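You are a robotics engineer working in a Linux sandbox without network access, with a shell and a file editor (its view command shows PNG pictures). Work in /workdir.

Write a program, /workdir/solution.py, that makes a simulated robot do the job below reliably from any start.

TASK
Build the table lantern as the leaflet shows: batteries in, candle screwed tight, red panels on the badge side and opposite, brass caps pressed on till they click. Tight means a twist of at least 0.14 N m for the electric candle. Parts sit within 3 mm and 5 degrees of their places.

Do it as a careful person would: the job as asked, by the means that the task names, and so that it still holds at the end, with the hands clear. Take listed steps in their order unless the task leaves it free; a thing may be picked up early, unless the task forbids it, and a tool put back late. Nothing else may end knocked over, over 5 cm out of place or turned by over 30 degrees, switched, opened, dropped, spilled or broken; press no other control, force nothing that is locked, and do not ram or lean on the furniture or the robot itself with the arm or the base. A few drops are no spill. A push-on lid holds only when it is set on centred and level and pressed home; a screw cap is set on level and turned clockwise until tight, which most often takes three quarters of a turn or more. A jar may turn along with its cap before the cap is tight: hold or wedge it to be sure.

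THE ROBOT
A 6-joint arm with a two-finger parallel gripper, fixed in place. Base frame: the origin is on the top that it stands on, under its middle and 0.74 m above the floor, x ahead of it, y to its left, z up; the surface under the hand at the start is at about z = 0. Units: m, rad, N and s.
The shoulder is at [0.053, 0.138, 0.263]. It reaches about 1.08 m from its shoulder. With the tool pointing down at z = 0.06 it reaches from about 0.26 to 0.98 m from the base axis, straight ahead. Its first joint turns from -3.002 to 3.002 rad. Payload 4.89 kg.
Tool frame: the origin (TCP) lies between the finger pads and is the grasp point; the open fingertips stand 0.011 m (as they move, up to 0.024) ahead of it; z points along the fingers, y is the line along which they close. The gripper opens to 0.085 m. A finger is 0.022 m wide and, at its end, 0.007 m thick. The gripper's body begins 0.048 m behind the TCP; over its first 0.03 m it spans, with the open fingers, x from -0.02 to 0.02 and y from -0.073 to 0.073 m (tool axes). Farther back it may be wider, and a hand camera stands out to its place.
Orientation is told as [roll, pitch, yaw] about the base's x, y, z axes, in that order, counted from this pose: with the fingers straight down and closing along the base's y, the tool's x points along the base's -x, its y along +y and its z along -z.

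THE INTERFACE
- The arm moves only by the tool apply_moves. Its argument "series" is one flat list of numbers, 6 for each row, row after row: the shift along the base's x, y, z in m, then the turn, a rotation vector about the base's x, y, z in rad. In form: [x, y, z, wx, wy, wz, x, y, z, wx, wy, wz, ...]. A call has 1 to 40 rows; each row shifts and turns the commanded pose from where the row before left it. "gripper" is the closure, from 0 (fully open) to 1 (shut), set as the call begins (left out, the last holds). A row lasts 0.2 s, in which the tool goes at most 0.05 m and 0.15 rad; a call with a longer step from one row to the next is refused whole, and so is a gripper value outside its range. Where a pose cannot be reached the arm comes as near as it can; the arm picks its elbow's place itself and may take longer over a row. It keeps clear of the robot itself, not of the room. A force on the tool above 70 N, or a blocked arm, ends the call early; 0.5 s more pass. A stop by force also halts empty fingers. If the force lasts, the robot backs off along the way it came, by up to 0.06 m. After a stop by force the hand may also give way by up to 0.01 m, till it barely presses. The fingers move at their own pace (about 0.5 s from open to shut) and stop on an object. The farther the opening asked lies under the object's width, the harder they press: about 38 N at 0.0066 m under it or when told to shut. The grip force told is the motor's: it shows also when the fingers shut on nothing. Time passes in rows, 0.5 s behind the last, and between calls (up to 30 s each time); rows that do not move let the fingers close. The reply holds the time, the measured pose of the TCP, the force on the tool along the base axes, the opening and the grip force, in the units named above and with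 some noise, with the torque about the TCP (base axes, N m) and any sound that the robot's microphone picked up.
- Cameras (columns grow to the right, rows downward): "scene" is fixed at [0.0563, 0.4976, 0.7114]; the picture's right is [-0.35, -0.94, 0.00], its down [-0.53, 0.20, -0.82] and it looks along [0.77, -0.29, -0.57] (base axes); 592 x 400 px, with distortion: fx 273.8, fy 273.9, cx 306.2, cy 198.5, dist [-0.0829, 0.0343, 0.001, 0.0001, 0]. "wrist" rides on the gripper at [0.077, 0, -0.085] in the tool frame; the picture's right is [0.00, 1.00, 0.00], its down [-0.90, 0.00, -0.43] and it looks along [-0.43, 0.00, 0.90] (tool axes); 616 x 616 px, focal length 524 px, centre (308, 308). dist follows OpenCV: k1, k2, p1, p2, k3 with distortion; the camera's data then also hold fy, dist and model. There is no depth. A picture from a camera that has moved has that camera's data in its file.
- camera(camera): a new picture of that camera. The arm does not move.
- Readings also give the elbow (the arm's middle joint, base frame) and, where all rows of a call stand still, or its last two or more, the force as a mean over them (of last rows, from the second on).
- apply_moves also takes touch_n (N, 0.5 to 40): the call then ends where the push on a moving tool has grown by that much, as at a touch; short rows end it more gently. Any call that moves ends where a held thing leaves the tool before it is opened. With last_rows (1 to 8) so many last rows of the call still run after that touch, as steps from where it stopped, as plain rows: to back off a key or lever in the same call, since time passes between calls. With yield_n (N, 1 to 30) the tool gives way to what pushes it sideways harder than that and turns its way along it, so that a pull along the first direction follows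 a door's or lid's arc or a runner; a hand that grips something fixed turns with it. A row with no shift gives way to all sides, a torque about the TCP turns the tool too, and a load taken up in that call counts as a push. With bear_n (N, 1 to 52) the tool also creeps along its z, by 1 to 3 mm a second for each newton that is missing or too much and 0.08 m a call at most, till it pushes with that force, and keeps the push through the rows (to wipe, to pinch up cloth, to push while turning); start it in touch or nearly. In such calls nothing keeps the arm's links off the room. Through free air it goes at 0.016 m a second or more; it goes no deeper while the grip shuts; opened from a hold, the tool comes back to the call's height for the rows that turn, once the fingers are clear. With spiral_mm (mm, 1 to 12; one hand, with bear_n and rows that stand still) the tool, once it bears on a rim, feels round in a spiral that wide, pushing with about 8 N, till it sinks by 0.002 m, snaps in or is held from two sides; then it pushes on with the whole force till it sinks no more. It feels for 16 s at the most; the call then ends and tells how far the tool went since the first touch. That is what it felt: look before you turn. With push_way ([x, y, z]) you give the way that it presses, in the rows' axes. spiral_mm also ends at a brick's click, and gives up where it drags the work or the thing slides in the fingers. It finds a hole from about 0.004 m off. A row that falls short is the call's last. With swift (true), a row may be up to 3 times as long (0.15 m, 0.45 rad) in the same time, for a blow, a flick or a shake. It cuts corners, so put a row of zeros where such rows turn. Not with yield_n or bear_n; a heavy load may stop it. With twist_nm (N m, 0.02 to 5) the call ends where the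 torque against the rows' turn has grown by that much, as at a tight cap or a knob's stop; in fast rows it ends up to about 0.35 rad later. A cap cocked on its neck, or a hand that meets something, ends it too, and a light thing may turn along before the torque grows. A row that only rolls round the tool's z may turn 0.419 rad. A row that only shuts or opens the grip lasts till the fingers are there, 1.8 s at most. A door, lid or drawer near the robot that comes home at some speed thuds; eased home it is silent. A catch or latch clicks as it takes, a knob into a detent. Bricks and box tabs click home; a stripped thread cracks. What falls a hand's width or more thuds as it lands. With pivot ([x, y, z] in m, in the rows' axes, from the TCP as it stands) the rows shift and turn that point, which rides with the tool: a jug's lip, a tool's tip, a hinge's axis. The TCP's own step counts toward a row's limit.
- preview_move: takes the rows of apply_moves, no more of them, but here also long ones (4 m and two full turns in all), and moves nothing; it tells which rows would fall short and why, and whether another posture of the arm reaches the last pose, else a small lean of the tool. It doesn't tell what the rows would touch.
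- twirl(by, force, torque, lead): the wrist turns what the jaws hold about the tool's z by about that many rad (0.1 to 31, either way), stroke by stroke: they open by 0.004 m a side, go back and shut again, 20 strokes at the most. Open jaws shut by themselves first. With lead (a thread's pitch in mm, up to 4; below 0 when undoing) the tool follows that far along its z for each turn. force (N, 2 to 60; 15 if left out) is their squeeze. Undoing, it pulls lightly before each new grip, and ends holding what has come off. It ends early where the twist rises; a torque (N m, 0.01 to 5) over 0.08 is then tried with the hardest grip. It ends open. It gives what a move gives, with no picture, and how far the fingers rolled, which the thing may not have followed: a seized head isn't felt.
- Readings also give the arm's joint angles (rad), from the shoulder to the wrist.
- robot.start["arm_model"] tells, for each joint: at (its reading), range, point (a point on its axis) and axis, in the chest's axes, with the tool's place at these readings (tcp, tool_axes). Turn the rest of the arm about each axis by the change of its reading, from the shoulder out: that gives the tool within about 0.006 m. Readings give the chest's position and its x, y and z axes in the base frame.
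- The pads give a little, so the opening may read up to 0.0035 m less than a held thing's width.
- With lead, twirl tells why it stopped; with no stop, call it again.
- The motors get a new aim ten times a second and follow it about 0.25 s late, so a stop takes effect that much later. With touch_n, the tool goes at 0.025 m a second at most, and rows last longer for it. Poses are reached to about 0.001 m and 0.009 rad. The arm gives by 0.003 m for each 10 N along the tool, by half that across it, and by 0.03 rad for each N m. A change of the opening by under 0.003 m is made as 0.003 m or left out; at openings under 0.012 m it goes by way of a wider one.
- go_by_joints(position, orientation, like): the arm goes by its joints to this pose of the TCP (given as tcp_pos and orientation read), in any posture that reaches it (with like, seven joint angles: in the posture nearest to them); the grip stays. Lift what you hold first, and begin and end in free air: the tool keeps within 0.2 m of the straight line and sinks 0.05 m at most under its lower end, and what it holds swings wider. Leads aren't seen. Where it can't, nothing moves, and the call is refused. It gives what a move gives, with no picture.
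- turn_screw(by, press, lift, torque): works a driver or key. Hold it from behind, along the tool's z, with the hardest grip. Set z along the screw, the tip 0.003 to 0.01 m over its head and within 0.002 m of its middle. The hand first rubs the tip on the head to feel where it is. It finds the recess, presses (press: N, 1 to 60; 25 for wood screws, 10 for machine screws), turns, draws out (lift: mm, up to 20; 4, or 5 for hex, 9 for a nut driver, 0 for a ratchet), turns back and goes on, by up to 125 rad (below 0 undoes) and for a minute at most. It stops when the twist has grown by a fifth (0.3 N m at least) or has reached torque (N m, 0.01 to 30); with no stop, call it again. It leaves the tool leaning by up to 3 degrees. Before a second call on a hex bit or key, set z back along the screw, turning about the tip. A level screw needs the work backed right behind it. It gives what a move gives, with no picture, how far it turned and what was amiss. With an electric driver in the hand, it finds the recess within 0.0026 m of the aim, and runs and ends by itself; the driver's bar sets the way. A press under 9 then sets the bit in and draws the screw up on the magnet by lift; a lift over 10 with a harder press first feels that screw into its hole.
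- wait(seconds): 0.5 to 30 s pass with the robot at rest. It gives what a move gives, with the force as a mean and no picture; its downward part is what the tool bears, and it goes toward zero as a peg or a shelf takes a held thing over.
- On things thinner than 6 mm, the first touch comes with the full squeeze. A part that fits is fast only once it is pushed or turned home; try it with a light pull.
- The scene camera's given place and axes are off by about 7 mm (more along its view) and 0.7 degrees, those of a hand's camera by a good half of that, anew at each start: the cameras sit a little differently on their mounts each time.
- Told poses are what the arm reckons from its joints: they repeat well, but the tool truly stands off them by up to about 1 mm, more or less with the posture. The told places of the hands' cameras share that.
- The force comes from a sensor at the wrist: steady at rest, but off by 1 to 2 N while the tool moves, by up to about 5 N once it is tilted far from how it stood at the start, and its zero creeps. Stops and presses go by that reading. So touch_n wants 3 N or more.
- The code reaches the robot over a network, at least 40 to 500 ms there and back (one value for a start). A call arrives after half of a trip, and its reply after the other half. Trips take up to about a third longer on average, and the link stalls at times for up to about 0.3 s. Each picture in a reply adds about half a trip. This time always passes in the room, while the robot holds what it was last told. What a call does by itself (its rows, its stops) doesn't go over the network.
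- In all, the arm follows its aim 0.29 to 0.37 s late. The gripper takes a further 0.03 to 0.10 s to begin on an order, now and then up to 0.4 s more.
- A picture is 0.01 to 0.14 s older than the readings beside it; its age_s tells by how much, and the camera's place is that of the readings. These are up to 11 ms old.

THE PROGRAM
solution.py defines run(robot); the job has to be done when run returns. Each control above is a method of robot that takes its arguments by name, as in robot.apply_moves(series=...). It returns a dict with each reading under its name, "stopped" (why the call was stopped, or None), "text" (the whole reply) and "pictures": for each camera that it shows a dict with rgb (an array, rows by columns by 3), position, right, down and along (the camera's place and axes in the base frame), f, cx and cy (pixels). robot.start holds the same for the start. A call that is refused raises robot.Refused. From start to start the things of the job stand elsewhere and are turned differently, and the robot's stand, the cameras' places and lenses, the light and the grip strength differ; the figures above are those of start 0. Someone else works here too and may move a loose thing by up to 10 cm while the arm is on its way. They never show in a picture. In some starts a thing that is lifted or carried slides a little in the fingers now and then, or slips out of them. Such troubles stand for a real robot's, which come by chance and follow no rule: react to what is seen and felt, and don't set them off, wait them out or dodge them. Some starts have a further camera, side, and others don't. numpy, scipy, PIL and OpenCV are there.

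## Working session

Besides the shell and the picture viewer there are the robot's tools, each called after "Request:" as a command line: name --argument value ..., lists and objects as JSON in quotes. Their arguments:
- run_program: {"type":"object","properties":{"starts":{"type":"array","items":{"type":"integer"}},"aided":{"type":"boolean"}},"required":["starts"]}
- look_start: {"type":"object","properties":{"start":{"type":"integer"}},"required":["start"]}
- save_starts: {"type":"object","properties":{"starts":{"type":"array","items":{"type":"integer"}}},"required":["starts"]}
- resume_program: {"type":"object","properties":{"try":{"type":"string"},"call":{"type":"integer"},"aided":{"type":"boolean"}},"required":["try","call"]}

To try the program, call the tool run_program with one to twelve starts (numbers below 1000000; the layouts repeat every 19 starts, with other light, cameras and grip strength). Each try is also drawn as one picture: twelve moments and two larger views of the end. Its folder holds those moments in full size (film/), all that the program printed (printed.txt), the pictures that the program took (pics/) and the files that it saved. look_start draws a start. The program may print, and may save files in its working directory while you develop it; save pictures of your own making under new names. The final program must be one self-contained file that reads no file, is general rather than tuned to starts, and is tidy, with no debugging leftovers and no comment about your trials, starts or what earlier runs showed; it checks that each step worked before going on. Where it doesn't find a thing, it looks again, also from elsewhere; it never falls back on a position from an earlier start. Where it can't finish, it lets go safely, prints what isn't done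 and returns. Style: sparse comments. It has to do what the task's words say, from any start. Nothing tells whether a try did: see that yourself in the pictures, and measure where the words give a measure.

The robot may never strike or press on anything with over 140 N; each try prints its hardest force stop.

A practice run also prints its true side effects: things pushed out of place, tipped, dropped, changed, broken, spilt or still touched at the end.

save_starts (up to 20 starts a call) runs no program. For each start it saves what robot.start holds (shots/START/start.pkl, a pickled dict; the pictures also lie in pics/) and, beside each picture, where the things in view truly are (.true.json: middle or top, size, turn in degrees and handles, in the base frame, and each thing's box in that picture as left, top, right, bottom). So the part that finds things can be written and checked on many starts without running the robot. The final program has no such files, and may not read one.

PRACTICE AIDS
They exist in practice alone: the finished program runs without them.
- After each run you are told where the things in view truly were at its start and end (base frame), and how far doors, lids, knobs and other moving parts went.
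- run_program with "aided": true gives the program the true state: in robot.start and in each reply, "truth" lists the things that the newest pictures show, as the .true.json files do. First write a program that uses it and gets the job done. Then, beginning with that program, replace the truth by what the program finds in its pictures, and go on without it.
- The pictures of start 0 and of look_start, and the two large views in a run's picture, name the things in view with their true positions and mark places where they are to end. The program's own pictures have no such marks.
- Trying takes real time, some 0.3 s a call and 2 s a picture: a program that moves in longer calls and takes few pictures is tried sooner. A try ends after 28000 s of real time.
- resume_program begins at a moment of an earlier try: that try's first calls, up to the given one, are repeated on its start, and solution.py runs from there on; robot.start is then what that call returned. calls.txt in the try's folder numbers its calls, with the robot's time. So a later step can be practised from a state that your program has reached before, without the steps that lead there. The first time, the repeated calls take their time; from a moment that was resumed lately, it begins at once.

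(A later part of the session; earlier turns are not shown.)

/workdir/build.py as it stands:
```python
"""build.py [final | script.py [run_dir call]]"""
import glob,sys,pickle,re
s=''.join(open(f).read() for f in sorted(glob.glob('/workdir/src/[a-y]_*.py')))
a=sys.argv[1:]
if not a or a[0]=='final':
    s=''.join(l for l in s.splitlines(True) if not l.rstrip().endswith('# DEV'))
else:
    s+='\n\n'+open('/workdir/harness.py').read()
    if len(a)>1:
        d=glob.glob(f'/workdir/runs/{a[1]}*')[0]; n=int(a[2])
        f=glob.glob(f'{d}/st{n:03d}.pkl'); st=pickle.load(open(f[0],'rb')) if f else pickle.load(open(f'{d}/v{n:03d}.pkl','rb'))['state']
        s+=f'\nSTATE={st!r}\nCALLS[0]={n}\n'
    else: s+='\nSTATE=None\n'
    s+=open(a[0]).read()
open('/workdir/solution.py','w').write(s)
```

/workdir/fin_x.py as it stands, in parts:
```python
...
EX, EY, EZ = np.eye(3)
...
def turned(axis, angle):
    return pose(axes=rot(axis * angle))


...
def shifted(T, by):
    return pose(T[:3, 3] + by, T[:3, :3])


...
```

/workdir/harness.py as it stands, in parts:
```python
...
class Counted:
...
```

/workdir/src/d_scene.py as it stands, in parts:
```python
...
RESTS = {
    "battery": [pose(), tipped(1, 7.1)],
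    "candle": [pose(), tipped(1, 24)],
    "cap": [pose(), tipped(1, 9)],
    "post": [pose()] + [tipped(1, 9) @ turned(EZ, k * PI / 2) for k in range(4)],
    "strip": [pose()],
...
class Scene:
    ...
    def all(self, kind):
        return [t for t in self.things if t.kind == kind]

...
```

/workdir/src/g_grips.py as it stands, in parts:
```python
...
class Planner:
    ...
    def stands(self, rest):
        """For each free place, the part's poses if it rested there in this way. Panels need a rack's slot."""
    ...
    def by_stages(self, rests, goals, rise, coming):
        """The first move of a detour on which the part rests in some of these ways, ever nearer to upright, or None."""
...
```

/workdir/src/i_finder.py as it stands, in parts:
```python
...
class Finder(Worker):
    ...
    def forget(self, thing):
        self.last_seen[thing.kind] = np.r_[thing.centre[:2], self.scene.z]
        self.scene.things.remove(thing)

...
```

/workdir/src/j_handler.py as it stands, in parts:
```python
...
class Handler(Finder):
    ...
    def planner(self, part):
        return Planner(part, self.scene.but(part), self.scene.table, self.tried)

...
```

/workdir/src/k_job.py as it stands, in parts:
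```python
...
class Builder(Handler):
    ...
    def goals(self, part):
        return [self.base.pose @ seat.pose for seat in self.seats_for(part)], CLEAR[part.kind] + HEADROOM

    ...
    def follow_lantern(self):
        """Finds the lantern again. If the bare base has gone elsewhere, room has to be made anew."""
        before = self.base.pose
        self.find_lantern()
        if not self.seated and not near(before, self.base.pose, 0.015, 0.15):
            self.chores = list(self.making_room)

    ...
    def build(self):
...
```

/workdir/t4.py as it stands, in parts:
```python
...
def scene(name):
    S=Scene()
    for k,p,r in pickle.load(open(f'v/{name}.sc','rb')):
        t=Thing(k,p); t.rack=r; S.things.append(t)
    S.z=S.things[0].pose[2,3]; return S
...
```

```bash
cd /workdir && grep -n "^RESTS" -A12 src/*.py; sed -n 225,271p src/g_grips.py; sed -n 60,200p src/k_job.py
```

```text
src/d_scene.py:48:RESTS = {
src/d_scene.py-49-    "battery": [pose(), tipped(1, 7.1)],
src/d_scene.py-50-    "candle": [pose(), tipped(1, 24)],
src/d_scene.py-51-    "cap": [pose(), tipped(1, 9)],
src/d_scene.py-52-    "post": [pose()] + [tipped(1, 9) @ turned(EZ, k * PI / 2) for k in range(4)],
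src/d_scene.py-53-    "strip": [pose()],
src/d_scene.py-54-    "panel": [pose()],
src/d_scene.py-55-    "frame": [pose(), tipped(0.7, 65), tipped(0.7, 65) @ turned(EZ, PI / 2)],
src/d_scene.py-56-}
src/d_scene.py-57-# the colour that gives a round thing away, and how far up its axis it lies
src/d_scene.py-58-CUES = {"battery": [(green, 0.017)], "cap": [(brassy, 0.009)], "candle": [(brassy, 0.08), (creamy, 0.035)]}
src/d_scene.py-59-
src/d_scene.py-60-GLYPH = (".#..........", ".##########.", ".....####...", "....#######.", ".##########.", "..#.#######.",
        taking = self.taking_here if T is self.part.pose else functools.partial(self.taking, T)
        for grip in [*self.grips, *more_grips]:
            move = taking(grip) if grip.cost + known.get(grip, 0) < least else None
            if move and move.cost < least:
                if grip not in known:
                    known[grip] = self.putting(goals, rise, grip.settled, grip.width)[0]
                if move.cost + known[grip] < least:
                    least = move.cost + known[grip]
                    best = Move(least, grip, move.start, move.opening)
        return best

    def clearance(self, points):
        return np.min([t.shape.distance(carry(inverse(t.pose), points)) for t in self.others], axis=0)

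    def roominess(self, spots):
        low, high = (self.clearance(spots + height * EZ) for height in (0.01, 0.2))
        return 2 * np.minimum(low, 0.07) + np.minimum(high, 0.18) - 0.3 * np.abs(np.hypot(*spots[:, :2].T) - 0.68)

    def free_spots(self):
        """Roomy spots on the table, the best first."""
        spots, chosen = self.table.spots(0.08), []
        spots = spots[self.clearance(spots + 0.01 * EZ) > self.part.shape.radius + 0.012]
        for spot in spots[np.argsort(-self.roominess(spots))]:
            if all(np.linalg.norm(spot - other) > 0.09 for other in chosen):
                chosen.append(spot)
        return chosen[:5]

    def walls(self, kinds=RACKS):
        """Frames at the foot of the racks' sides, with y pointing outward, the nearest first."""
        found = []
        for rack, k in itertools.product((t for t in self.others if t.kind in kinds), range(4)):
            along, out = np.roll(rack.shape.bounds[1][:2], k)
            found += [rack.pose @ turned(EZ, k * PI / 2) @ pose((aside, out, 0)) for aside in {0, *both_ways(max(along - 0.03, 0))}]
        return sorted(found, key=lambda wall: np.linalg.norm(carry(wall, 0.06 * EY) - self.part.centre))

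    def stands(self, rest):
        """For each free place, the part's poses if it rested there in this way. Panels need a rack's slot."""
        part = self.part
        centred = shifted(rest, -carry(rest, np.mean(part.shape.bounds, axis=0)) * (1, 1, 0))
        loose = Planner(part, [t for t in self.others if t.kind not in RACKS], self.table)
        slots = [t.pose for rack in self.others if rack.kind in RACKS for t in rack_load(rack.kind, rack.pose) if t.kind in PLATES]
        return ([[T] for T in slots if part.kind in PLATES and loose.room(T) > 0.015]
                + [[level(*spot, yaw) @ centred for yaw in np.arange(12) * PI / 6] for spot in self.free_spots() if part.kind != "panel"])

    def resting_places(self):
        return [T for rest in RESTS[self.part.kind] for poses in self.stands(rest) for T in poses]

                    self.take(cap, move)
                    self.set_down(move.end)

    def pick(self, parts):
        """Takes one of these parts for its seat, or else puts one in a handier place. Returns whether it did."""
        for part in parts:
            move = self.planner(part).move(part.pose, *self.goals(part))
            if move:
                self.take(part, move)
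                return True
        for part in parts:
            move = self.planner(part).handier(*self.goals(part))
            if move:
                self.take(part, move)
                self.set_down(move.end)
                return True
        return False

    def fetch(self, kind):
        """Takes a part of this kind, or else brings one nearer to being taken. Fallen parts come first."""
        parts = sorted((t for t in self.scene.all(kind) if not t.seat), key=lambda t: -np.hypot(*t.pose[:2, 3]))
        fallen = [part for part in parts if part.astray]
        if self.pick(fallen) or self.pick([part for part in parts if not part.astray]):
            return
        if self.make_way(parts, lambda planner: planner.first_move(*self.goals(planner.part))):
            return
        for part in fallen:
            stroke = self.planner(part).stroke()
            if stroke:
                self.shove(part, stroke)
                return
        if not self.make_way(fallen, Planner.stroke):
            for part in parts:
                part.astray = kind not in ROUND
            raise Trouble(f"no {kind} can be reached")

    def make_way(self, parts, solve):
        """Draws the leaflet aside if that opens a way to one of the parts. Returns whether it did."""
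        for part, leaflet in itertools.product(parts, self.scene.all("leaflet")):
            T = self.planner(part).leaflet_aside(leaflet, solve)
            if T is not None:
                self.leaflet_due.setdefault(None if part.kind in ("frame", "cap") else "frame", leaflet.pose)
                self.leaflet_stops.append(leaflet.pose)
                self.slide(leaflet, T)
                return True
        return False

    def return_leaflet(self, stage):
        """Puts the leaflet where it is due once this kind of part is next, or at the end for None."""
        leaflet, due = self.scene.all("leaflet")[0], self.leaflet_due[stage]
        while self.leaflet_stops and not self.planner(leaflet).slide(due, margin=-0.003):
            self.slide(leaflet, self.leaflet_stops.pop())
        self.slide(leaflet, due)
        del self.leaflet_due[stage], self.leaflet_stops[:]

    def secure(self, part):
        """Screws or presses a seated part home."""
        if part.kind == "candle":
            self.screw(part)
        else:
            self.press(part)
        part.secured = True

    def short_of(self, kind):
        """Whether a missing part has to be sought now. Small ones can wait until their fellows are seated."""
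        known = self.scene.all(kind)
        return len(known) < NEEDED[kind] and (kind not in ROUND or all(t.seat for t in known))

    def step(self):
        """Does the next thing that the job needs. Returns False once nothing is left."""
        loose = [t for t in self.seated if not t.secured]
        kind = next((seat.kind for seat in self.free_seats()), None)
        if self.base_moved and self.take_stock not in self.chores:
            self.follow_lantern()
        elif self.held and self.held.kind == kind and not self.chores:
            self.insert(self.seats_for(self.held))
        elif self.held:
            self.set_down()
        elif self.last_seen:
            self.restock(next(iter(self.last_seen)))
        elif self.chores:
            self.chores[0]()
            self.chores.pop(0)
        elif loose:
            self.secure(loose[0])
        elif kind in self.leaflet_due:
            self.return_leaflet(kind)
        elif kind is None:
            return False
        elif self.short_of(kind):
            self.restock(kind)
        else:
            self.fetch(kind)
        return True

    def attempt(self, action, *arguments):
        """The action's result, or True after printing why it failed."""
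        try:
            return action(*arguments)
        except (Trouble, self.arm.robot.Refused) as trouble:
            print("setback:", trouble)
            log('SETBACK', trouble)  # DEV
            self.unsettled = True
            return True

    def recover(self):
        """Takes stock after a setback. Where the arm has touched something, the leaflet's place is in doubt."""
        self.attempt(self.check_grip)
        self.attempt(self.get_clear)
        if self.arm.leant:
            self.attempt(self.withdraw)
            self.last_seen["leaflet"] = None
        self.unsettled = self.arm.leant = False

    def build(self):
        done = fruitless = 0
        while fruitless < PATIENCE and self.attempt(self.step):
            fruitless += 3 if self.unsettled else 1
            if self.unsettled or self.arm.leant:
                self.recover()
            if sum(t.secured for t in self.seated) > done:
                done, fruitless, self.tried = done + 1, 0, []
            save(self)  # DEV

    def finish(self):
        if self.held:
            self.attempt(self.set_down)
        for stage in ("frame", None):
            if stage in self.leaflet_due and not self.held:
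                self.attempt(self.return_leaflet, stage)
        self.attempt(self.withdraw)
        home = [t.seat for t in self.seated if t.secured]
        missing = collections.Counter(seat.kind for seat in SEATS if seat not in home)
        undone = [f"{count} x {kind} not fitted" for kind, count in missing.items()]
        undone += ["leaflet not put back"] * bool(self.leaflet_due)
        print("not done: " + ", ".join(undone) if undone else "the lantern is built")


def run(robot):
    builder = Builder(robot)
    builder.build()
```

```bash
cd /workdir && cat > e10.py <<'E'
def run(robot):
    w = Builder(Counted(robot))
    while w.chores: w.attempt(w.step)
    if w.base_moved: w.follow_lantern()
    for part in w.scene.all('battery'):
        p = w.planner(part)
        m = next((m for poses in p.stands(RESTS['battery'][1]) for m in map(p.move_aside, poses) if m), None)
        print('lay down:', bool(m))
        if not m: continue
        w.attempt(w.take, part, m)
        if w.held: w.attempt(w.set_down, m.end)
        if part.upright or w.held or w.unsettled: print('odd', part.upright, bool(w.held)); continue
        p = w.planner(part); p.rough = [g for g in p.rough if g.width < .02]
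        keep = p.grips; p.grips = []
        m = p.by_stages([RESTS['battery'][0]], *w.goals(part), ())
        print('stand up:', bool(m))
        if m:
            w.attempt(w.take, part, m)
            if w.held: w.attempt(w.set_down, m.end)
            print('upright now', part.upright)
    att = w.attempt; n = [0]
    def attempt(a, *k):
        r = att(a, *k); n[0] += w.unsettled and a == w.step
        if n[0] > 5 or sum(t.secured for t in w.scene.all('battery')) == 2: raise SystemError('dev stop')
        return r
    w.attempt = attempt
    try: w.build()
    except SystemError: print('batteries in:', sum(t.secured for t in w.scene.all('battery')))
E
python3 build.py e10.py
```

```text
(no output)
```

Request:
run_program --starts '[1053,1046,1049]' --aided true

```text
start 1053: the program ran to its end; ended at 365 s after 156 calls; force stops 0; side effects: none; picture: runs/097_start1053/film.png
truly, at the start (base frame, m): lantern base middle [0.683, -0.299, 0.048], turned 142.0 degrees; lantern battery middle [0.844, -0.232, 0.045], turned -56.0 degrees; lantern battery middle [0.881, -0.187, 0.045], turned 140.0 degrees; grooved post middle [0.59, -0.148, 0.122], turned 90.0 degrees; grooved post middle [0.59, -0.092, 0.122], turned 180.0 degrees; grooved post middle [0.59, -0.038, 0.122], turned 90.0 degrees; grooved post middle [0.59, 0.017, 0.122], turned 0.0 degrees; red paper panel middle [0.63, -0.665, 0.08], turned 180.0 degrees; lattice strip middle [0.795, -0.663, 0.043], turned 180.0 degrees; blue paper panel middle [0.63, -0.61, 0.08], turned -180.0 degrees; lattice strip middle [0.795, -0.608, 0.043], turned 180.0 degrees; red paper panel middle [0.63, -0.555, 0.08], turned 180.0 degrees; lattice strip middle [0.795, -0.553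, 0.043], turned 180.0 degrees; blue paper panel middle [0.63, -0.495, 0.08], turned -180.0 degrees; lattice strip middle [0.795, -0.498, 0.043], turned 180.0 degrees; lantern top frame middle [0.744, 0.11, 0.045], turned -12.0 degrees
truly, at the end (base frame, m): lantern base middle [0.683, -0.299, 0.048], turned 142.0 degrees; lantern battery middle [0.676, -0.294, 0.081], turned -93.0 degrees; lantern battery middle [0.689, -0.304, 0.08], turned -49.0 degrees; grooved post middle [0.59, -0.148, 0.122], turned 90.0 degrees; grooved post middle [0.59, -0.092, 0.122], turned 180.0 degrees; grooved post middle [0.59, -0.038, 0.122], turned 90.0 degrees; grooved post middle [0.59, 0.017, 0.122], turned 0.0 degrees; red paper panel middle [0.63, -0.665, 0.08], turned 180.0 degrees; lattice strip middle [0.795, -0.663, 0.043], turned 180.0 degrees; blue paper panel middle [0.63, -0.61, 0.08], turned -180.0 degrees; lattice strip middle [0.795, -0.608, 0.043], turned 180.0 degrees; red paper panel middle [0.63, -0.555, 0.08], turned 180.0 degrees; lattice strip middle [0.795, -0.553, 0.043], turned 180.0 degrees; blue paper panel middle [0.63, -0.495, 0.08], turned -180.0 degrees; lattice strip middle [0.795, -0.498, 0.043], turned 180.0 degrees; lantern top frame middle [0.744, 0.11, 0.045], turned -12.0 degrees
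lay down: False
lay down: False
batteries in: 2

start 1046: the program ran to its end; ended at 303 s after 142 calls; force stops 0; side effects: none; picture: runs/097_start1046/film.png
truly, at the start (base frame, m): lantern base middle [0.68, -0.32, 0.048], turned 90.0 degrees; lantern battery middle [0.893, 0.029, 0.045], turned -117.0 degrees; lantern battery middle [0.862, -0.25, 0.045], turned 68.0 degrees; grooved post middle [0.59, -0.148, 0.122], turned 90.0 degrees; grooved post middle [0.59, -0.092, 0.122], turned 180.0 degrees; grooved post middle [0.59, -0.038, 0.122], turned 90.0 degrees; grooved post middle [0.59, 0.017, 0.122], turned 0.0 degrees; red paper panel middle [0.63, -0.665, 0.08], turned 180.0 degrees; lattice strip middle [0.795, -0.663, 0.043], turned 180.0 degrees; blue paper panel middle [0.63, -0.61, 0.08], turned -180.0 degrees; lattice strip middle [0.795, -0.608, 0.043], turned 180.0 degrees; red paper panel middle [0.63, -0.555, 0.08], turned 180.0 degrees; lattice strip middle [0.795, -0.553, 0.043], turned 180.0 degrees; blue paper panel middle [0.63, -0.495, 0.08], turned -180.0 degrees; lattice strip middle [0.795, -0.498, 0.043], turned 180.0 degrees; lantern top frame middle [0.754, 0.057, 0.045], turned 38.0 degrees
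truly, at the end (base frame, m): lantern base middle [0.68, -0.32, 0.048], turned 90.0 degrees; lantern battery middle [0.68, -0.312, 0.081], turned -27.0 degrees; lantern battery middle [0.68, -0.329, 0.081], turned 161.0 degrees; grooved post middle [0.59, -0.148, 0.122], turned 90.0 degrees; grooved post middle [0.59, -0.092, 0.122], turned 180.0 degrees; grooved post middle [0.59, -0.038, 0.122], turned 90.0 degrees; grooved post middle [0.59, 0.017, 0.122], turned 0.0 degrees; red paper panel middle [0.63, -0.665, 0.08], turned 180.0 degrees; lattice strip middle [0.795, -0.663, 0.043], turned 180.0 degrees; blue paper panel middle [0.63, -0.61, 0.08], turned -180.0 degrees; lattice strip middle [0.795, -0.608, 0.043], turned 180.0 degrees; red paper panel middle [0.63, -0.555, 0.08], turned 180.0 degrees; lattice strip middle [0.795, -0.553, 0.043], turned 180.0 degrees; blue paper panel middle [0.63, -0.495, 0.08], turned -180.0 degrees; lattice strip middle [0.795, -0.498, 0.043], turned 180.0 degrees; lantern top frame middle [0.754, 0.057, 0.045], turned 38.0 degrees
lay down: False
lay down: False
batteries in: 2

start 1049: the program ran to its end; ended at 313 s after 140 calls; force stops 0; side effects: none; picture: runs/097_start1049/film.png
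truly, at the start (base frame, m): lantern base middle [0.826, -0.351, 0.048], turned -171.0 degrees; lantern battery middle [0.561, -0.338, 0.045], turned 63.0 degrees; lantern battery middle [0.786, -0.14, 0.045], turned 116.0 degrees; grooved post middle [0.59, -0.148, 0.122], turned 90.0 degrees; grooved post middle [0.59, -0.092, 0.122], turned 180.0 degrees; grooved post middle [0.59, -0.038, 0.122], turned 90.0 degrees; grooved post middle [0.59, 0.017, 0.122], turned 0.0 degrees; red paper panel middle [0.63, -0.665, 0.08], turned 180.0 degrees; lattice strip middle [0.795, -0.662, 0.043], turned 180.0 degrees; blue paper panel middle [0.63, -0.61, 0.08], turned -180.0 degrees; lattice strip middle [0.795, -0.607, 0.043], turned 180.0 degrees; red paper panel middle [0.63, -0.555, 0.08], turned 180.0 degrees; lattice strip middle [0.795, -0.552, 0.043], turned 180.0 degrees; blue paper panel middle [0.63, -0.495, 0.08], turned -180.0 degrees; lattice strip middle [0.795, -0.497, 0.043], turned 180.0 degrees; lantern top frame middle [0.782, 0.033, 0.045], turned 77.0 degrees
truly, at the end (base frame, m): lantern base middle [0.826, -0.351, 0.048], turned -171.0 degrees; lantern battery middle [0.819, -0.353, 0.081], turned -104.0 degrees; lantern battery middle [0.835, -0.35, 0.08], turned -55.0 degrees; grooved post middle [0.59, -0.148, 0.122], turned 90.0 degrees; grooved post middle [0.59, -0.092, 0.122], turned 180.0 degrees; grooved post middle [0.59, -0.038, 0.122], turned 90.0 degrees; grooved post middle [0.59, 0.017, 0.122], turned 0.0 degrees; red paper panel middle [0.63, -0.665, 0.08], turned 180.0 degrees; lattice strip middle [0.795, -0.662, 0.043], turned 180.0 degrees; blue paper panel middle [0.63, -0.61, 0.08], turned -180.0 degrees; lattice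 strip middle [0.795, -0.607, 0.043], turned 180.0 degrees; red paper panel middle [0.63, -0.555, 0.08], turned 180.0 degrees; lattice strip middle [0.795, -0.552, 0.043], turned 180.0 degrees; blue paper panel middle [0.63, -0.495, 0.08], turned -180.0 degrees; lattice strip middle [0.795, -0.497, 0.043], turned 180.0 degrees; lantern top frame middle [0.782, 0.033, 0.045], turned 77.0 degrees
lay down: False
lay down: False
batteries in: 2
```

```bash
cd /workdir && sed -n 1,84p src/g_grips.py; sed -n 126,224p src/g_grips.py
```

```text
# ---------------------------------------------------------------- choosing grips

ROUND, PLATES = ("battery", "candle", "cap"), ("panel", "strip")
WIDTHS = {"battery": 14, "candle": 48, "cap": 18, "post": 18, "panel": 5, "strip": 5, "frame": 14, "base": 39, "leaflet": 3}
STANDOFF, RETREAT = 0.065, 0.05


class Grip:
    """The tool's pose in a part's frame, with the fingertips so many mm past a point of the part.

    With a skew the fingers meet a plate at that angle, and it settles between them as it is lifted.
    """

    def __init__(self, point, frame, tilt, width, depth, cost, skew=0.0):
        self.least, self.width, self.cost = width * MM, (width + 2 * depth * abs(np.tan(skew))) * MM, cost
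        self.skew = skew  # DEV
        self.tool, self.settled = (
            pose(np.array(point) * MM, rot(frame) @ rot(EX * a) @ rot(EY * tilt) @ DOWN) @ pose((depth * MM - fingertip(w)) * EZ)
            for a, w in ((skew, self.width), (0, self.least)))

    def covers(self, *points):
        """Whether these points of the part, in mm, lie well within the pads."""
        x, _, z = carry(inverse(self.tool), np.multiply(points, MM)).T
        return np.all((np.abs(x) < 0.0095) & (z < fingertip(self.width) - 0.003))


def both_ways(*values):
    return [s * v for v in values for s in (1, -1)]


def low_depth(tilt, radius):
    """How far slanted fingertips can go past the axis of a lying part before they meet the table."""
    return (radius - 1.3 - 11 * abs(np.cos(tilt))) / abs(np.sin(tilt))


def grips(thing):
    kind, width, none = thing.kind, WIDTHS[thing.kind], np.zeros(3)
    tilts, slants = [0] + both_ways(0.2, 0.4, 0.6, 0.85), both_ways(0.8, 1.0, 1.2, 1.4, PI / 2, 1.9, 2.3)
    quarters = np.arange(4)[:, None] * PI / 2 * EZ
    if kind == "battery" and thing.upright:
        found = [Grip(41 * EZ, none, t, width, 12 - 8 * abs(t), abs(t)) for t in tilts]
    elif kind == "battery":
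        found = [Grip(40 * EZ, none, t, width, low_depth(t, 7), abs(t - 0.9) / 2) for t in slants[2:]]
    elif kind == "candle" and thing.upright:
        found = [Grip(52 * EZ, none, t, width, 16, abs(t)) for t in tilts]
    elif kind == "candle":
        found = [Grip(44 * EZ, none, t, width, depth, abs(t - 0.7) / 3 + (14 - depth) / 20)
                 for t in both_ways(0.6) + slants for depth in (14, 4)]
    elif kind == "cap" and thing.upright:
        found = [Grip((2 + 11 * abs(np.sin(t))) * EZ, none, t, width, 0, abs(t)) for t in tilts]
    elif kind == "cap":
        found = [Grip(np.interp(abs(t), (0.8, 1.0, 1.6, 1.9), (6.5, 9, 11.5, 6)) * EZ, none, t, width, low_depth(t, 9),
                      abs(abs(t) - 1.15) + 0.6 * (t < 0)) for t in slants]
        found += [Grip(11 * abs(t) * EZ, none, t, width, low_depth(t, 9), abs(t) - 0.3 * np.sign(t)) for t in both_ways(1.2, PI / 2)]
    elif kind == "post":
        found = [Grip(150 * EZ, q, t, width, 19, abs(t)) for q in quarters for t in tilts if thing.upright]
    elif kind == "base":
        found = [Grip(45 * EZ, k * PI / 4 * EZ, t, width, 7 - 10 * abs(t), abs(t)) for k in range(8) for t in tilts[:5]]
    elif kind == "leaflet":
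        found = [Grip((aside, 149, 264), rotvec(rot(-EX * PI / 6) @ rot(q)), t, width, 22, 3 * t * t + abs(aside) / 100)
                 for q in quarters[::2] for t in tilts for aside in [0] + both_ways(60, 120)]
    else:
        height, *depths = {"panel": (102, 21, 10), "strip": (30, 13, 8), "frame": (45, 18, 14)}[kind]
        found = [Grip((aside, 0, height), q, t, width, depth, abs(t) + abs(aside) / 40 + shallow / 4)
                 for q in quarters[::2] for t in tilts for aside in (0, -18, 18) for shallow, depth in enumerate(depths)]
    if kind in PLATES and thing.astray:
        size = np.ptp(thing.shape.bounds, axis=0) / MM
        found += edge_grips(size / 2 * EZ, np.eye(3), *size)
    return sorted(found, key=lambda grip: grip.cost)


def edge_grips(centre, axes, length, thickness, height):
    """Grips on the faces of a plate that lies in the x-z plane of these axes, from any of its edges."""
    found = []
    for k, half in itertools.product(range(4), (0, PI)):
        frame = axes @ rot(EY * k * PI / 2) @ rot(EZ * half)
        along, out = (height, length) if k % 2 else (length, height)
        for aside in [0] + both_ways(20, 38) if along > 100 else [0]:
            edge, cost = centre + frame @ (aside, 0, out / 2), 1 + abs(aside) / 200
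            found += [Grip(edge - 9 * frame[:, 2], rotvec(frame), t, thickness, 7, cost + abs(t) / 4)
                      for t in [0] + both_ways(0.4, 0.8, 1.05)]
            found += [Grip(edge - depth / np.cos(skew) * frame[:, 2], rotvec(frame), 0, thickness, depth,


def likes(kind, T):
    """The poses in which a part looks and fits as in this one."""
    if kind in ROUND and abs(T[2, 2]) < 0.5:
        across = unit(np.cross(T[:3, 2], EZ))
        T = pose(T[:3, 3], np.c_[np.cross(across, T[:3, 2]), across, T[:3, 2]])
        return [T @ turned(EZ, half + roll) for half in (0, PI) for roll in ((0, -0.3, 0.3) if kind == "candle" else (0,))]
    count = 24 if kind in ROUND else 1 if kind == "post" else 2
    return [T @ turned(EZ, 2 * PI * k / count) for k in range(count)]


def backed(T, distance):
    return shifted(T, -distance * T[:3, 2])


def awkwardness(space, T, *others):
    """Grows as the room between T and the other poses gets tight or the arm nears the ends of its reach."""
    gap = space.gap(T)
    for other in others:
        gap = min(gap, space.gap(T, other)) if gap > 0.0008 else gap
    if gap <= 0.0008:
        return np.inf
    q = joints_for(T)
    return 100 * max(0.006 - gap, 0) + np.maximum(0.25 - np.minimum(q - JOINT_LOW, JOINT_HIGH - q), 0).sum()


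class Move:
    """A way to take a part: the grip, the part's pose as gripped, the opening to come with and any place to put it down."""

    def __init__(self, cost, grip, start, opening):
        self.cost, self.grip, self.start, self.opening = cost, grip, start, opening
        self.tool, self.end = start @ grip.tool, None


class Stroke:
    """A way to move a part with the fingertips: touch it along a direction, bear on it and follow these poses."""

    def __init__(self, opening, direction, poses):
        self.opening, self.direction, self.poses, self.tool = opening, direction, poses, poses[0]
        self.approach = [shifted(self.tool, up * EZ - 0.02 * direction) for up in (0.04, 0)]


class Planner:
    """Chooses how to take a part so that it can also be put where it has to go."""

    def __init__(self, part, others, table, tried=()):
        self.part, self.others, self.table, self.floor, self.tried = part, others, table, table.z, tried
        self.grips, self.rough = grips(part), rough_grips(part)
        self.taking_here = functools.cache(functools.partial(self.taking, part.pose))

    def around(self):
        return np.concatenate([carry(t.pose, t.shape.cloud) for t in self.others])

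    def room(self, T):
        """The gap between the part at T and the other things."""
        return self.part.shape.distance(carry(inverse(T), self.around)).min()

    def wariness(self, tool):
        """A cost on tool poses that were tried in vain more than once."""
        return max(sum(near(tool, T, 0.01, 0.3) for T in self.tried) - 1, 0)

    def taking(self, T, grip):
        """The move that takes the part at T with this grip, or None."""
        kind, best = self.part.kind, Move(np.inf, grip, T, OPEN)
        if kind not in ROUND and (T @ grip.tool)[2, 2] > min((T @ grip.settled)[2, 2] + 1e-6, -0.2):
            return None
        for spare in (0.016, 0.009):
            space = Space(self.others + [Thing(kind, T)], self.floor, grip.width + spare)
            for P in likes(kind, T) if kind in ROUND else [T]:
                tool = P @ grip.tool
                cost = grip.cost + awkwardness(space, tool, backed(tool, STANDOFF)) + abs(tool[2, 1]) + self.wariness(tool)
                if cost < best.cost and joints_for(shifted(tool, 0.032 * Thing(kind, P).way_up)) is not None:
                    best = Move(cost, grip, P, space.width)
                if best.cost < grip.cost + 0.06:
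                    return best
        return best if best.cost < np.inf else None

    def can_take(self, more_grips=()):
        return any(self.taking_here(grip) for grip in [*self.grips, *more_grips])

    def putting(self, goals, rise, grip_tool, width, slack=0.0):
        """The cost of lowering the part by so much onto the best goal, that goal's index and the part's pose."""
        space, best = Space(self.others, self.floor, width + 0.008, slack=slack), (np.inf, None, None)
        for k, goal in enumerate(goals):
            short_of_click = 0.003 * EZ * (self.part.kind == "cap" and goal[2, 2] > 0.9)
            for P in likes(self.part.kind, goal):
                tool = shifted(P, short_of_click) @ grip_tool
                cost = awkwardness(space, tool, shifted(tool, rise * EZ), backed(tool, RETREAT)) + self.wariness(tool)
                if cost < best[0]:
                    best = (cost, k, P)
                if cost < 0.01:
                    return best
        return best

    def move(self, T, goals, rise, known=None, more_grips=()):
        """The best move from T to any of the goals, or None."""
        best, least, known = None, np.inf, {} if known is None else known
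```

```bash
cd /workdir && grep -n "last_seen\|def " src/i_finder.py src/j_handler.py src/f_worker.py | head -90; grep -n "def take" -A62 src/j_handler.py; grep -n "def set_down" -A45 src/j_handler.py
```

```text
src/i_finder.py:6:    def __init__(self, robot):
src/i_finder.py:9:        self.last_seen, self.felt_empty, self.surveys = {}, [], 0
src/i_finder.py:12:    def seated(self):
src/i_finder.py:15:    def free_seats(self, kind=None):
src/i_finder.py:19:    def fresh_survey(self):
src/i_finder.py:35:    def look_round(self):
src/i_finder.py:46:    def find_parts(self, views):
src/i_finder.py:63:    def find_large_things(self, plan):
src/i_finder.py:71:    def calibrate(self, views):
src/i_finder.py:95:    def feel_height(self):
src/i_finder.py:112:    def follow_hints(self, kind, views):
src/i_finder.py:131:    def read_marks(self, part, views):
src/i_finder.py:147:    def lantern_shape(self):
src/i_finder.py:151:    def move_lantern(self, T):
src/i_finder.py:156:    def see_lantern(self, view):
src/i_finder.py:168:    def find_lantern(self):
src/i_finder.py:186:    def see_candle(self, candle):
src/i_finder.py:198:    def forget(self, thing):
src/i_finder.py:199:        self.last_seen[thing.kind] = np.r_[thing.centre[:2], self.scene.z]
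src/i_finder.py:202:    def see_leaflet(self, leaflet):
src/i_finder.py:213:    def restock(self, kind):
src/i_finder.py:215:        spot, views = self.last_seen.pop(kind, None), []
src/i_finder.py:228:    def search(self, kind, views):
src/i_finder.py:255:    def confirm(self, part, view):
src/j_handler.py:6:    def __init__(self, robot):
src/j_handler.py:10:    def planner(self, part):
src/j_handler.py:13:    def close_on(self, tool, grip):
src/j_handler.py:26:    def take(self, part, move):
src/j_handler.py:48:    def unwedge(self, plate):
src/j_handler.py:56:    def grip_lost(self):
src/j_handler.py:60:    def held_by_sides(self):
src/j_handler.py:63:    def check_grip(self):
src/j_handler.py:70:    def see_hold(self, view):
src/j_handler.py:91:    def check_hold(self, goal):
src/j_handler.py:100:    def release(self):
src/j_handler.py:106:    def over(self, goal, height):
src/j_handler.py:110:    def height_over(self, goal):
src/j_handler.py:113:    def lower(self, goal, *stages):
src/j_handler.py:119:    def enter(self, goal, inside, feel_round):
src/j_handler.py:128:    def bring_home(self, goal):
src/j_handler.py:137:    def push(self, target, limit, arrived):
src/j_handler.py:150:    def aim_at(self, place, height):
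src/j_handler.py:160:    def insert(self, seats):
src/j_handler.py:186:    def set_down(self, place=None):
src/j_handler.py:212:    def put_in_slot(self, rack, goal):
src/j_handler.py:235:    def shove(self, part, stroke):
src/j_handler.py:256:    def press(self, part):
src/j_handler.py:278:        def proud():
src/j_handler.py:282:        def home():
src/j_handler.py:299:    def screw(self, candle):
src/j_handler.py:304:        def stroke():
src/j_handler.py:341:    def slide(self, thing, T):
src/j_handler.py:369:    def get_clear(self):
src/f_worker.py:12:def bearing(point):
src/f_worker.py:19:    def __init__(self, robot):
src/f_worker.py:23:    def space(self, *ignored):
src/f_worker.py:27:    def go(self, T):
src/f_worker.py:37:    def peril(self, route):
src/f_worker.py:47:    def withdraw(self):
src/f_worker.py:54:    def open_to(self, width):
src/f_worker.py:60:    def snap(self):
src/f_worker.py:66:    def look(self, points, distance, earlier=(), ignored=(), slant=0.0):
src/f_worker.py:86:    def survey(self, arcs, offset):
26:    def take(self, part, move):
27-        arm, grip = self.arm, move.grip
28-        log('TAKE', part.kind, desc(part.pose), move.cost, joints_for(move.start @ grip.tool))  # DEV
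29-        part.pose = move.start
30-        self.tried.append(part.pose @ grip.tool)
31-        self.open_to(move.opening)
32-        self.go(backed(part.pose @ grip.tool, STANDOFF))
33-        self.confirm(part, self.snap())
34-        if self.space(part).gap(part.pose @ grip.tool) < -0.001:
35-            raise Trouble(f"no room for the fingers at the {part.kind}")
36-        by_thin_edges = part.kind == "strip" and grip.least > 0.03
37-        if not self.close_on(shifted(part.pose @ grip.tool, -0.002 * by_thin_edges * EZ), grip):
38-            self.forget(part)
39-            raise Trouble(f"the fingers missed the {part.kind}")
40-        error = inverse(arm.tool) @ part.pose @ grip.tool
41-        self.held, self.held_width, self.felt_empty = part, min(arm.width, grip.least), []
42-        self.hold = pose(error[:3, 3] * (1, 0, 1), rot(rotvec(error[:3, :3]) * EY)) @ inverse(grip.settled)
43-        if part.kind in PLATES and not part.astray and part.pose[2, 2] < np.cos(0.06):
44-            self.unwedge(part)
45-        arm.shift(0.03 * part.way_up, 0.005)
46-        self.check_grip()
47-
48-    def unwedge(self, plate):
49-        """Rights a held plate that leans so far in its slot that it would jam."""
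50-        pivot = plate.pose @ pose(0.007 * EZ)
51-        righting = level(*pivot[:3, 3], heading(pivot[:3, 0])) @ inverse(pivot)
52-        self.arm.line(righting @ self.arm.aim, 0.003)
53-        plate.pose = righting @ plate.pose
54-
55-    @property
56-    def grip_lost(self):
57-        return self.arm.width < 0.5 * self.held_width
58-
59-    @property
60-    def held_by_sides(self):
61-        return abs(self.hold[1, 2]) < 0.1
62-
63-    def check_grip(self):
64-        if self.held and self.grip_lost:
65-            part, self.held = self.held, None
66-            part.pose = self.arm.tool @ self.hold
67-            self.forget(part)
68-            raise Trouble(f"the {part.kind} slipped out of the fingers")
69-
70-    def see_hold(self, view):
71-        """Corrects how the part sits in the fingers, also where it has slid. Too little of a cap shows to tell that."""
72-        part, tool, others = self.held, view.tool, self.scene.but(self.held)
73-        pads = backed(tool, 0.01 - fingertip(self.held_width))
74-        found = fit(part.shape, part.pose, [view], (0.001, 0.0005, 0.0003, 0.004, 0.02, 0.004), others, pads, 0.002)
75-        log('  hold', diff(inverse(pads) @ found.pose @ inverse(part.pose) @ pads), found.score, found.count)  # DEV
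76-        if part.kind not in ROUND or (part.kind != "cap" and self.held_by_sides):
77-            far = found.score < (0.4 if part.kind in ROUND else 0.15)
78-            steps, span, ways = 55 if far else 15, 0.012, [EZ]
79-            if part.kind == "candle":
80-                span, ways = 0.026 if far else 0.012, [EZ, np.cross(EZ, tool[:3, 1])]
81-            swung = [shifted(pads @ turned(EY, 0.02 * k) @ inverse(pads) @ part.pose, -0.008 * EZ) for k in range(-steps, steps + 1)]
82-            slid = max((fit(part.shape, T, [view], (0.001, 0.0005, 0.001, 0.004, 0.02, 0.004), others, pads, 0.002)
83-                        for T in likeliest(part.shape, swung, [view], others, span, 0.001, ways)[:4]),
84-                       key=lambda f: f.support)
85-            if slid.support > found.support + 0.75:
86-                log('  SLID', diff(inverse(pads) @ slid.pose @ inverse(part.pose) @ pads), slid.score, slid.count)  # DEV
87-                found = slid
88-        if found.score > 0.4:
186:    def set_down(self, place=None):
187-        """Puts the held part at this place, or else where it can rest."""
188-        arm, part, planner = self.arm, self.held, self.planner(self.held)
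189-        for places in (planner.resting_places() if place is None else [place], planner.as_it_lies(planner.free_spots())):
190-            goal = planner.putting(places, 0.03, inverse(self.hold), self.held_width, 0.002)[2]
191-            if goal is not None:
192-                break
193-        else:
194-            raise Trouble(f"nowhere to put the {part.kind} down")
195-        log('DOWN', desc(goal))  # DEV
196-        self.tried += [goal, self.over(goal, 0)]
197-        self.go(self.over(goal, 0.03))
198-        foot = np.r_[Thing(part.kind, goal).centre[:2], self.scene.z + 0.005]
199-        for rack in self.scene.all("panel rack") + self.scene.all("strip rack"):
200-            if rack.shape.distance(carry(inverse(rack.pose), [foot]))[0] < 0:
201-                self.put_in_slot(rack, goal)
202-                return
203-        self.check_hold(goal)
204-        arm.through((self.over(goal, 0.005), 0.005), (self.over(goal, -0.008), 0.001), touch_n=4)
205-        log('  down', diff(inverse(goal) @ arm.tool @ self.hold), arm.force)  # DEV
206-        part.pose = goal
207-        self.release()
208-        if part.kind not in ROUND:
209-            self.withdraw()
210-            self.forget(part)
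211-
212-    def put_in_slot(self, rack, goal):
213-        """Stands the held plate in a slot of a rack, and sees how it leans there."""
214-        part, top = self.held, rack.pose @ pose(rack.shape.bounds[1][2] * EZ)
215-        for attempt in range(3):
216-            self.arm.line(self.over(goal, 0.022), 0.005, touch_n=6)
217-            view = self.check_hold(goal)
218-            seen = fit(RACK_TOP, top, [view], (0.002, 0.002, 0.0002, 0, 0, 0.01), self.scene.but(rack), reach=0.003)
219-            log('  rack', diff(inverse(top) @ seen.pose), seen.score, seen.count)  # DEV
220-            aim = seen.pose @ inverse(top) @ goal if seen.support > 1.5 else goal
221-            if self.enter(aim, 0.006, attempt > 0):
222-                break
223-        part.pose = goal
224-        self.release()
225-        views = [self.snap()]
226-        with contextlib.suppress(Blocked):
227-            views.append(self.look(carry(goal, part.shape.cloud), 0.25, views, [part]))
228-        found = fit_racked(part, views, self.scene.but(part))
229-        log('  racked', diff(inverse(goal) @ found.pose), found.score, found.count)  # DEV
230-        if found.score > least_score(part.kind):
231-            part.pose = found.pose
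```

```bash
cd /workdir && cat > e10.py <<'E'
def run(robot):
    w = Builder(Counted(robot))
    while w.chores: w.attempt(w.step)
    if w.base_moved: w.follow_lantern()
    for part in w.scene.all('battery'):
        p = w.planner(part)
        m = next((m for poses in p.stands(shifted(turned(EY, .6), .005 * EZ)) for m in map(p.move_aside, poses) if m), None)
        print('topple:', bool(m))
        if not m: continue
        w.attempt(w.take, part, m)
        if w.held: w.attempt(w.set_down, m.end)
        if part in w.scene.all('battery'): w.forget(part)
        w.attempt(w.restock, 'battery')
    for part in w.scene.all('battery'):
        if part.upright: print('still upright'); continue
        p = w.planner(part); p.rough = [g for g in p.rough if g.width < .02]; p.grips = []
        m = p.by_stages([RESTS['battery'][0]], *w.goals(part), ())
        print('stand up:', bool(m))
        if m:
            w.attempt(w.take, part, m)
            if w.held: w.attempt(w.set_down, m.end)
            print('upright now', part.upright)
    att = w.attempt; n = [0]
    def attempt(a, *k):
        r = att(a, *k); n[0] += w.unsettled and a == w.step
        if n[0] > 5 or sum(t.secured for t in w.scene.all('battery')) == 2: raise SystemError('dev stop')
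        return r
    w.attempt = attempt
    try: w.build()
    except SystemError: print('batteries in:', sum(t.secured for t in w.scene.all('battery')))
E
python3 build.py e10.py
```

```text
(no output)
```

Request:
run_program --starts '[1053,1046,1049]' --aided true

```text
start 1053: the program ran to its end; ended at 575 s after 225 calls; force stops 0; side effects: none; picture: runs/098_start1053/film.png
truly, at the start (base frame, m): lantern base middle [0.683, -0.299, 0.048], turned 142.0 degrees; lantern battery middle [0.844, -0.232, 0.045], turned -56.0 degrees; lantern battery middle [0.881, -0.187, 0.045], turned 140.0 degrees; grooved post middle [0.59, -0.148, 0.122], turned 90.0 degrees; grooved post middle [0.59, -0.092, 0.122], turned 180.0 degrees; grooved post middle [0.59, -0.038, 0.122], turned 90.0 degrees; grooved post middle [0.59, 0.017, 0.122], turned 0.0 degrees; red paper panel middle [0.63, -0.665, 0.08], turned 180.0 degrees; lattice strip middle [0.795, -0.663, 0.043], turned 180.0 degrees; blue paper panel middle [0.63, -0.61, 0.08], turned -180.0 degrees; lattice strip middle [0.795, -0.608, 0.043], turned 180.0 degrees; red paper panel middle [0.63, -0.555, 0.08], turned 180.0 degrees; lattice strip middle [0.795, -0.553, 0.043], turned 180.0 degrees; blue paper panel middle [0.63, -0.495, 0.08], turned -180.0 degrees; lattice strip middle [0.795, -0.498, 0.043], turned 180.0 degrees; lantern top frame middle [0.744, 0.11, 0.045], turned -12.0 degrees
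truly, at the end (base frame, m): lantern base middle [0.683, -0.299, 0.048], turned 142.0 degrees; lantern battery middle [0.689, -0.305, 0.08], turned -51.0 degrees; lantern battery middle [0.676, -0.294, 0.08], turned 67.0 degrees; grooved post middle [0.59, -0.148, 0.122], turned 90.0 degrees; grooved post middle [0.59, -0.092, 0.122], turned 180.0 degrees; grooved post middle [0.59, -0.038, 0.122], turned 90.0 degrees; grooved post middle [0.59, 0.017, 0.122], turned 0.0 degrees; red paper panel middle [0.63, -0.665, 0.08], turned 180.0 degrees; lattice strip middle [0.795, -0.663, 0.043], turned 180.0 degrees; blue paper panel middle [0.63, -0.61, 0.08], turned -180.0 degrees; lattice strip middle [0.795, -0.608, 0.043], turned 180.0 degrees; red paper panel middle [0.63, -0.555, 0.08], turned 180.0 degrees; lattice strip middle [0.795, -0.553, 0.043], turned 180.0 degrees; blue paper panel middle [0.63, -0.495, 0.08], turned -180.0 degrees; lattice strip middle [0.795, -0.498, 0.043], turned 180.0 degrees; lantern top frame middle [0.744, 0.11, 0.045], turned -12.0 degrees
topple: True
topple: True
stand up: False
stand up: True
upright now True
setback: the battery has shifted
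batteries in: 2

start 1046: the program ran to its end; ended at 446 s after 198 calls; force stops 0; side effects: none; picture: runs/098_start1046/film.png
truly, at the start (base frame, m): lantern base middle [0.68, -0.32, 0.048], turned 90.0 degrees; lantern battery middle [0.893, 0.029, 0.045], turned -117.0 degrees; lantern battery middle [0.862, -0.25, 0.045], turned 68.0 degrees; grooved post middle [0.59, -0.148, 0.122], turned 90.0 degrees; grooved post middle [0.59, -0.092, 0.122], turned 180.0 degrees; grooved post middle [0.59, -0.038, 0.122], turned 90.0 degrees; grooved post middle [0.59, 0.017, 0.122], turned 0.0 degrees; red paper panel middle [0.63, -0.665, 0.08], turned 180.0 degrees; lattice strip middle [0.795, -0.663, 0.043], turned 180.0 degrees; blue paper panel middle [0.63, -0.61, 0.08], turned -180.0 degrees; lattice strip middle [0.795, -0.608, 0.043], turned 180.0 degrees; red paper panel middle [0.63, -0.555, 0.08], turned 180.0 degrees; lattice strip middle [0.795, -0.553, 0.043], turned 180.0 degrees; blue paper panel middle [0.63, -0.495, 0.08], turned -180.0 degrees; lattice strip middle [0.795, -0.498, 0.043], turned 180.0 degrees; lantern top frame middle [0.754, 0.057, 0.045], turned 38.0 degrees
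truly, at the end (base frame, m): lantern base middle [0.68, -0.32, 0.048], turned 90.0 degrees; lantern battery middle [0.68, -0.329, 0.08], turned -21.0 degrees; lantern battery middle [0.68, -0.312, 0.081], turned 179.0 degrees; grooved post middle [0.59, -0.148, 0.122], turned 90.0 degrees; grooved post middle [0.59, -0.092, 0.122], turned 180.0 degrees; grooved post middle [0.59, -0.038, 0.122], turned 90.0 degrees; grooved post middle [0.59, 0.017, 0.122], turned 0.0 degrees; red paper panel middle [0.63, -0.665, 0.08], turned 180.0 degrees; lattice strip middle [0.795, -0.663, 0.043], turned 180.0 degrees; blue paper panel middle [0.63, -0.61, 0.08], turned -180.0 degrees; lattice strip middle [0.795, -0.608, 0.043], turned 180.0 degrees; red paper panel middle [0.63, -0.555, 0.08], turned 180.0 degrees; lattice strip middle [0.795, -0.553, 0.043], turned 180.0 degrees; blue paper panel middle [0.63, -0.495, 0.08], turned -180.0 degrees; lattice strip middle [0.795, -0.498, 0.043], turned 180.0 degrees; lantern top frame middle [0.754, 0.057, 0.045], turned 38.0 degrees
topple: True
topple: True
stand up: True
upright now True
stand up: True
upright now True
batteries in: 2

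start 1049: the program ran to its end; ended at 525 s after 212 calls; force stops 0; side effects: an cell1 is still touched; picture: runs/098_start1049/film.png
truly, at the start (base frame, m): lantern base middle [0.826, -0.351, 0.048], turned -171.0 degrees; lantern battery middle [0.561, -0.338, 0.045], turned 63.0 degrees; lantern battery middle [0.786, -0.14, 0.045], turned 116.0 degrees; grooved post middle [0.59, -0.148, 0.122], turned 90.0 degrees; grooved post middle [0.59, -0.092, 0.122], turned 180.0 degrees; grooved post middle [0.59, -0.038, 0.122], turned 90.0 degrees; grooved post middle [0.59, 0.017, 0.122], turned 0.0 degrees; red paper panel middle [0.63, -0.665, 0.08], turned 180.0 degrees; lattice strip middle [0.795, -0.662, 0.043], turned 180.0 degrees; blue paper panel middle [0.63, -0.61, 0.08], turned -180.0 degrees; lattice strip middle [0.795, -0.607, 0.043], turned 180.0 degrees; red paper panel middle [0.63, -0.555, 0.08], turned 180.0 degrees; lattice strip middle [0.795, -0.552, 0.043], turned 180.0 degrees; blue paper panel middle [0.63, -0.495, 0.08], turned -180.0 degrees; lattice strip middle [0.795, -0.497, 0.043], turned 180.0 degrees; lantern top frame middle [0.782, 0.033, 0.045], turned 77.0 degrees
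truly, at the end (base frame, m): lantern base middle [0.826, -0.351, 0.048], turned -171.0 degrees; lantern battery middle [0.835, -0.351, 0.081], turned -7.0 degrees; lantern battery middle [0.35, -0.631, 0.057], turned 179.0 degrees; grooved post middle [0.59, -0.148, 0.122], turned 90.0 degrees; grooved post middle [0.59, -0.092, 0.122], turned 180.0 degrees; grooved post middle [0.59, -0.038, 0.122], turned 90.0 degrees; grooved post middle [0.59, 0.017, 0.122], turned 0.0 degrees; red paper panel middle [0.63, -0.665, 0.08], turned 180.0 degrees; lattice strip middle [0.795, -0.662, 0.043], turned 180.0 degrees; blue paper panel middle [0.63, -0.61, 0.08], turned -180.0 degrees; lattice strip middle [0.795, -0.607, 0.043], turned 180.0 degrees; red paper panel middle [0.63, -0.555, 0.08], turned 180.0 degrees; lattice strip middle [0.795, -0.552, 0.043], turned 180.0 degrees; blue paper panel middle [0.63, -0.495, 0.08], turned -180.0 degrees; lattice strip middle [0.795, -0.497, 0.043], turned 180.0 degrees; lantern top frame middle [0.782, 0.033, 0.045], turned 77.0 degrees
topple: True
topple: True
stand up: True
setback: no free way for the arm
upright now False
stand up: True
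setback: no room for the fingers at the battery
upright now False
setback: the battery has shifted
setback: no free way for the arm
setback: the battery has to be taken anew
setback: no free way for the arm
setback: the battery has to be taken anew
setback: no free way for the arm
batteries in: 1
```

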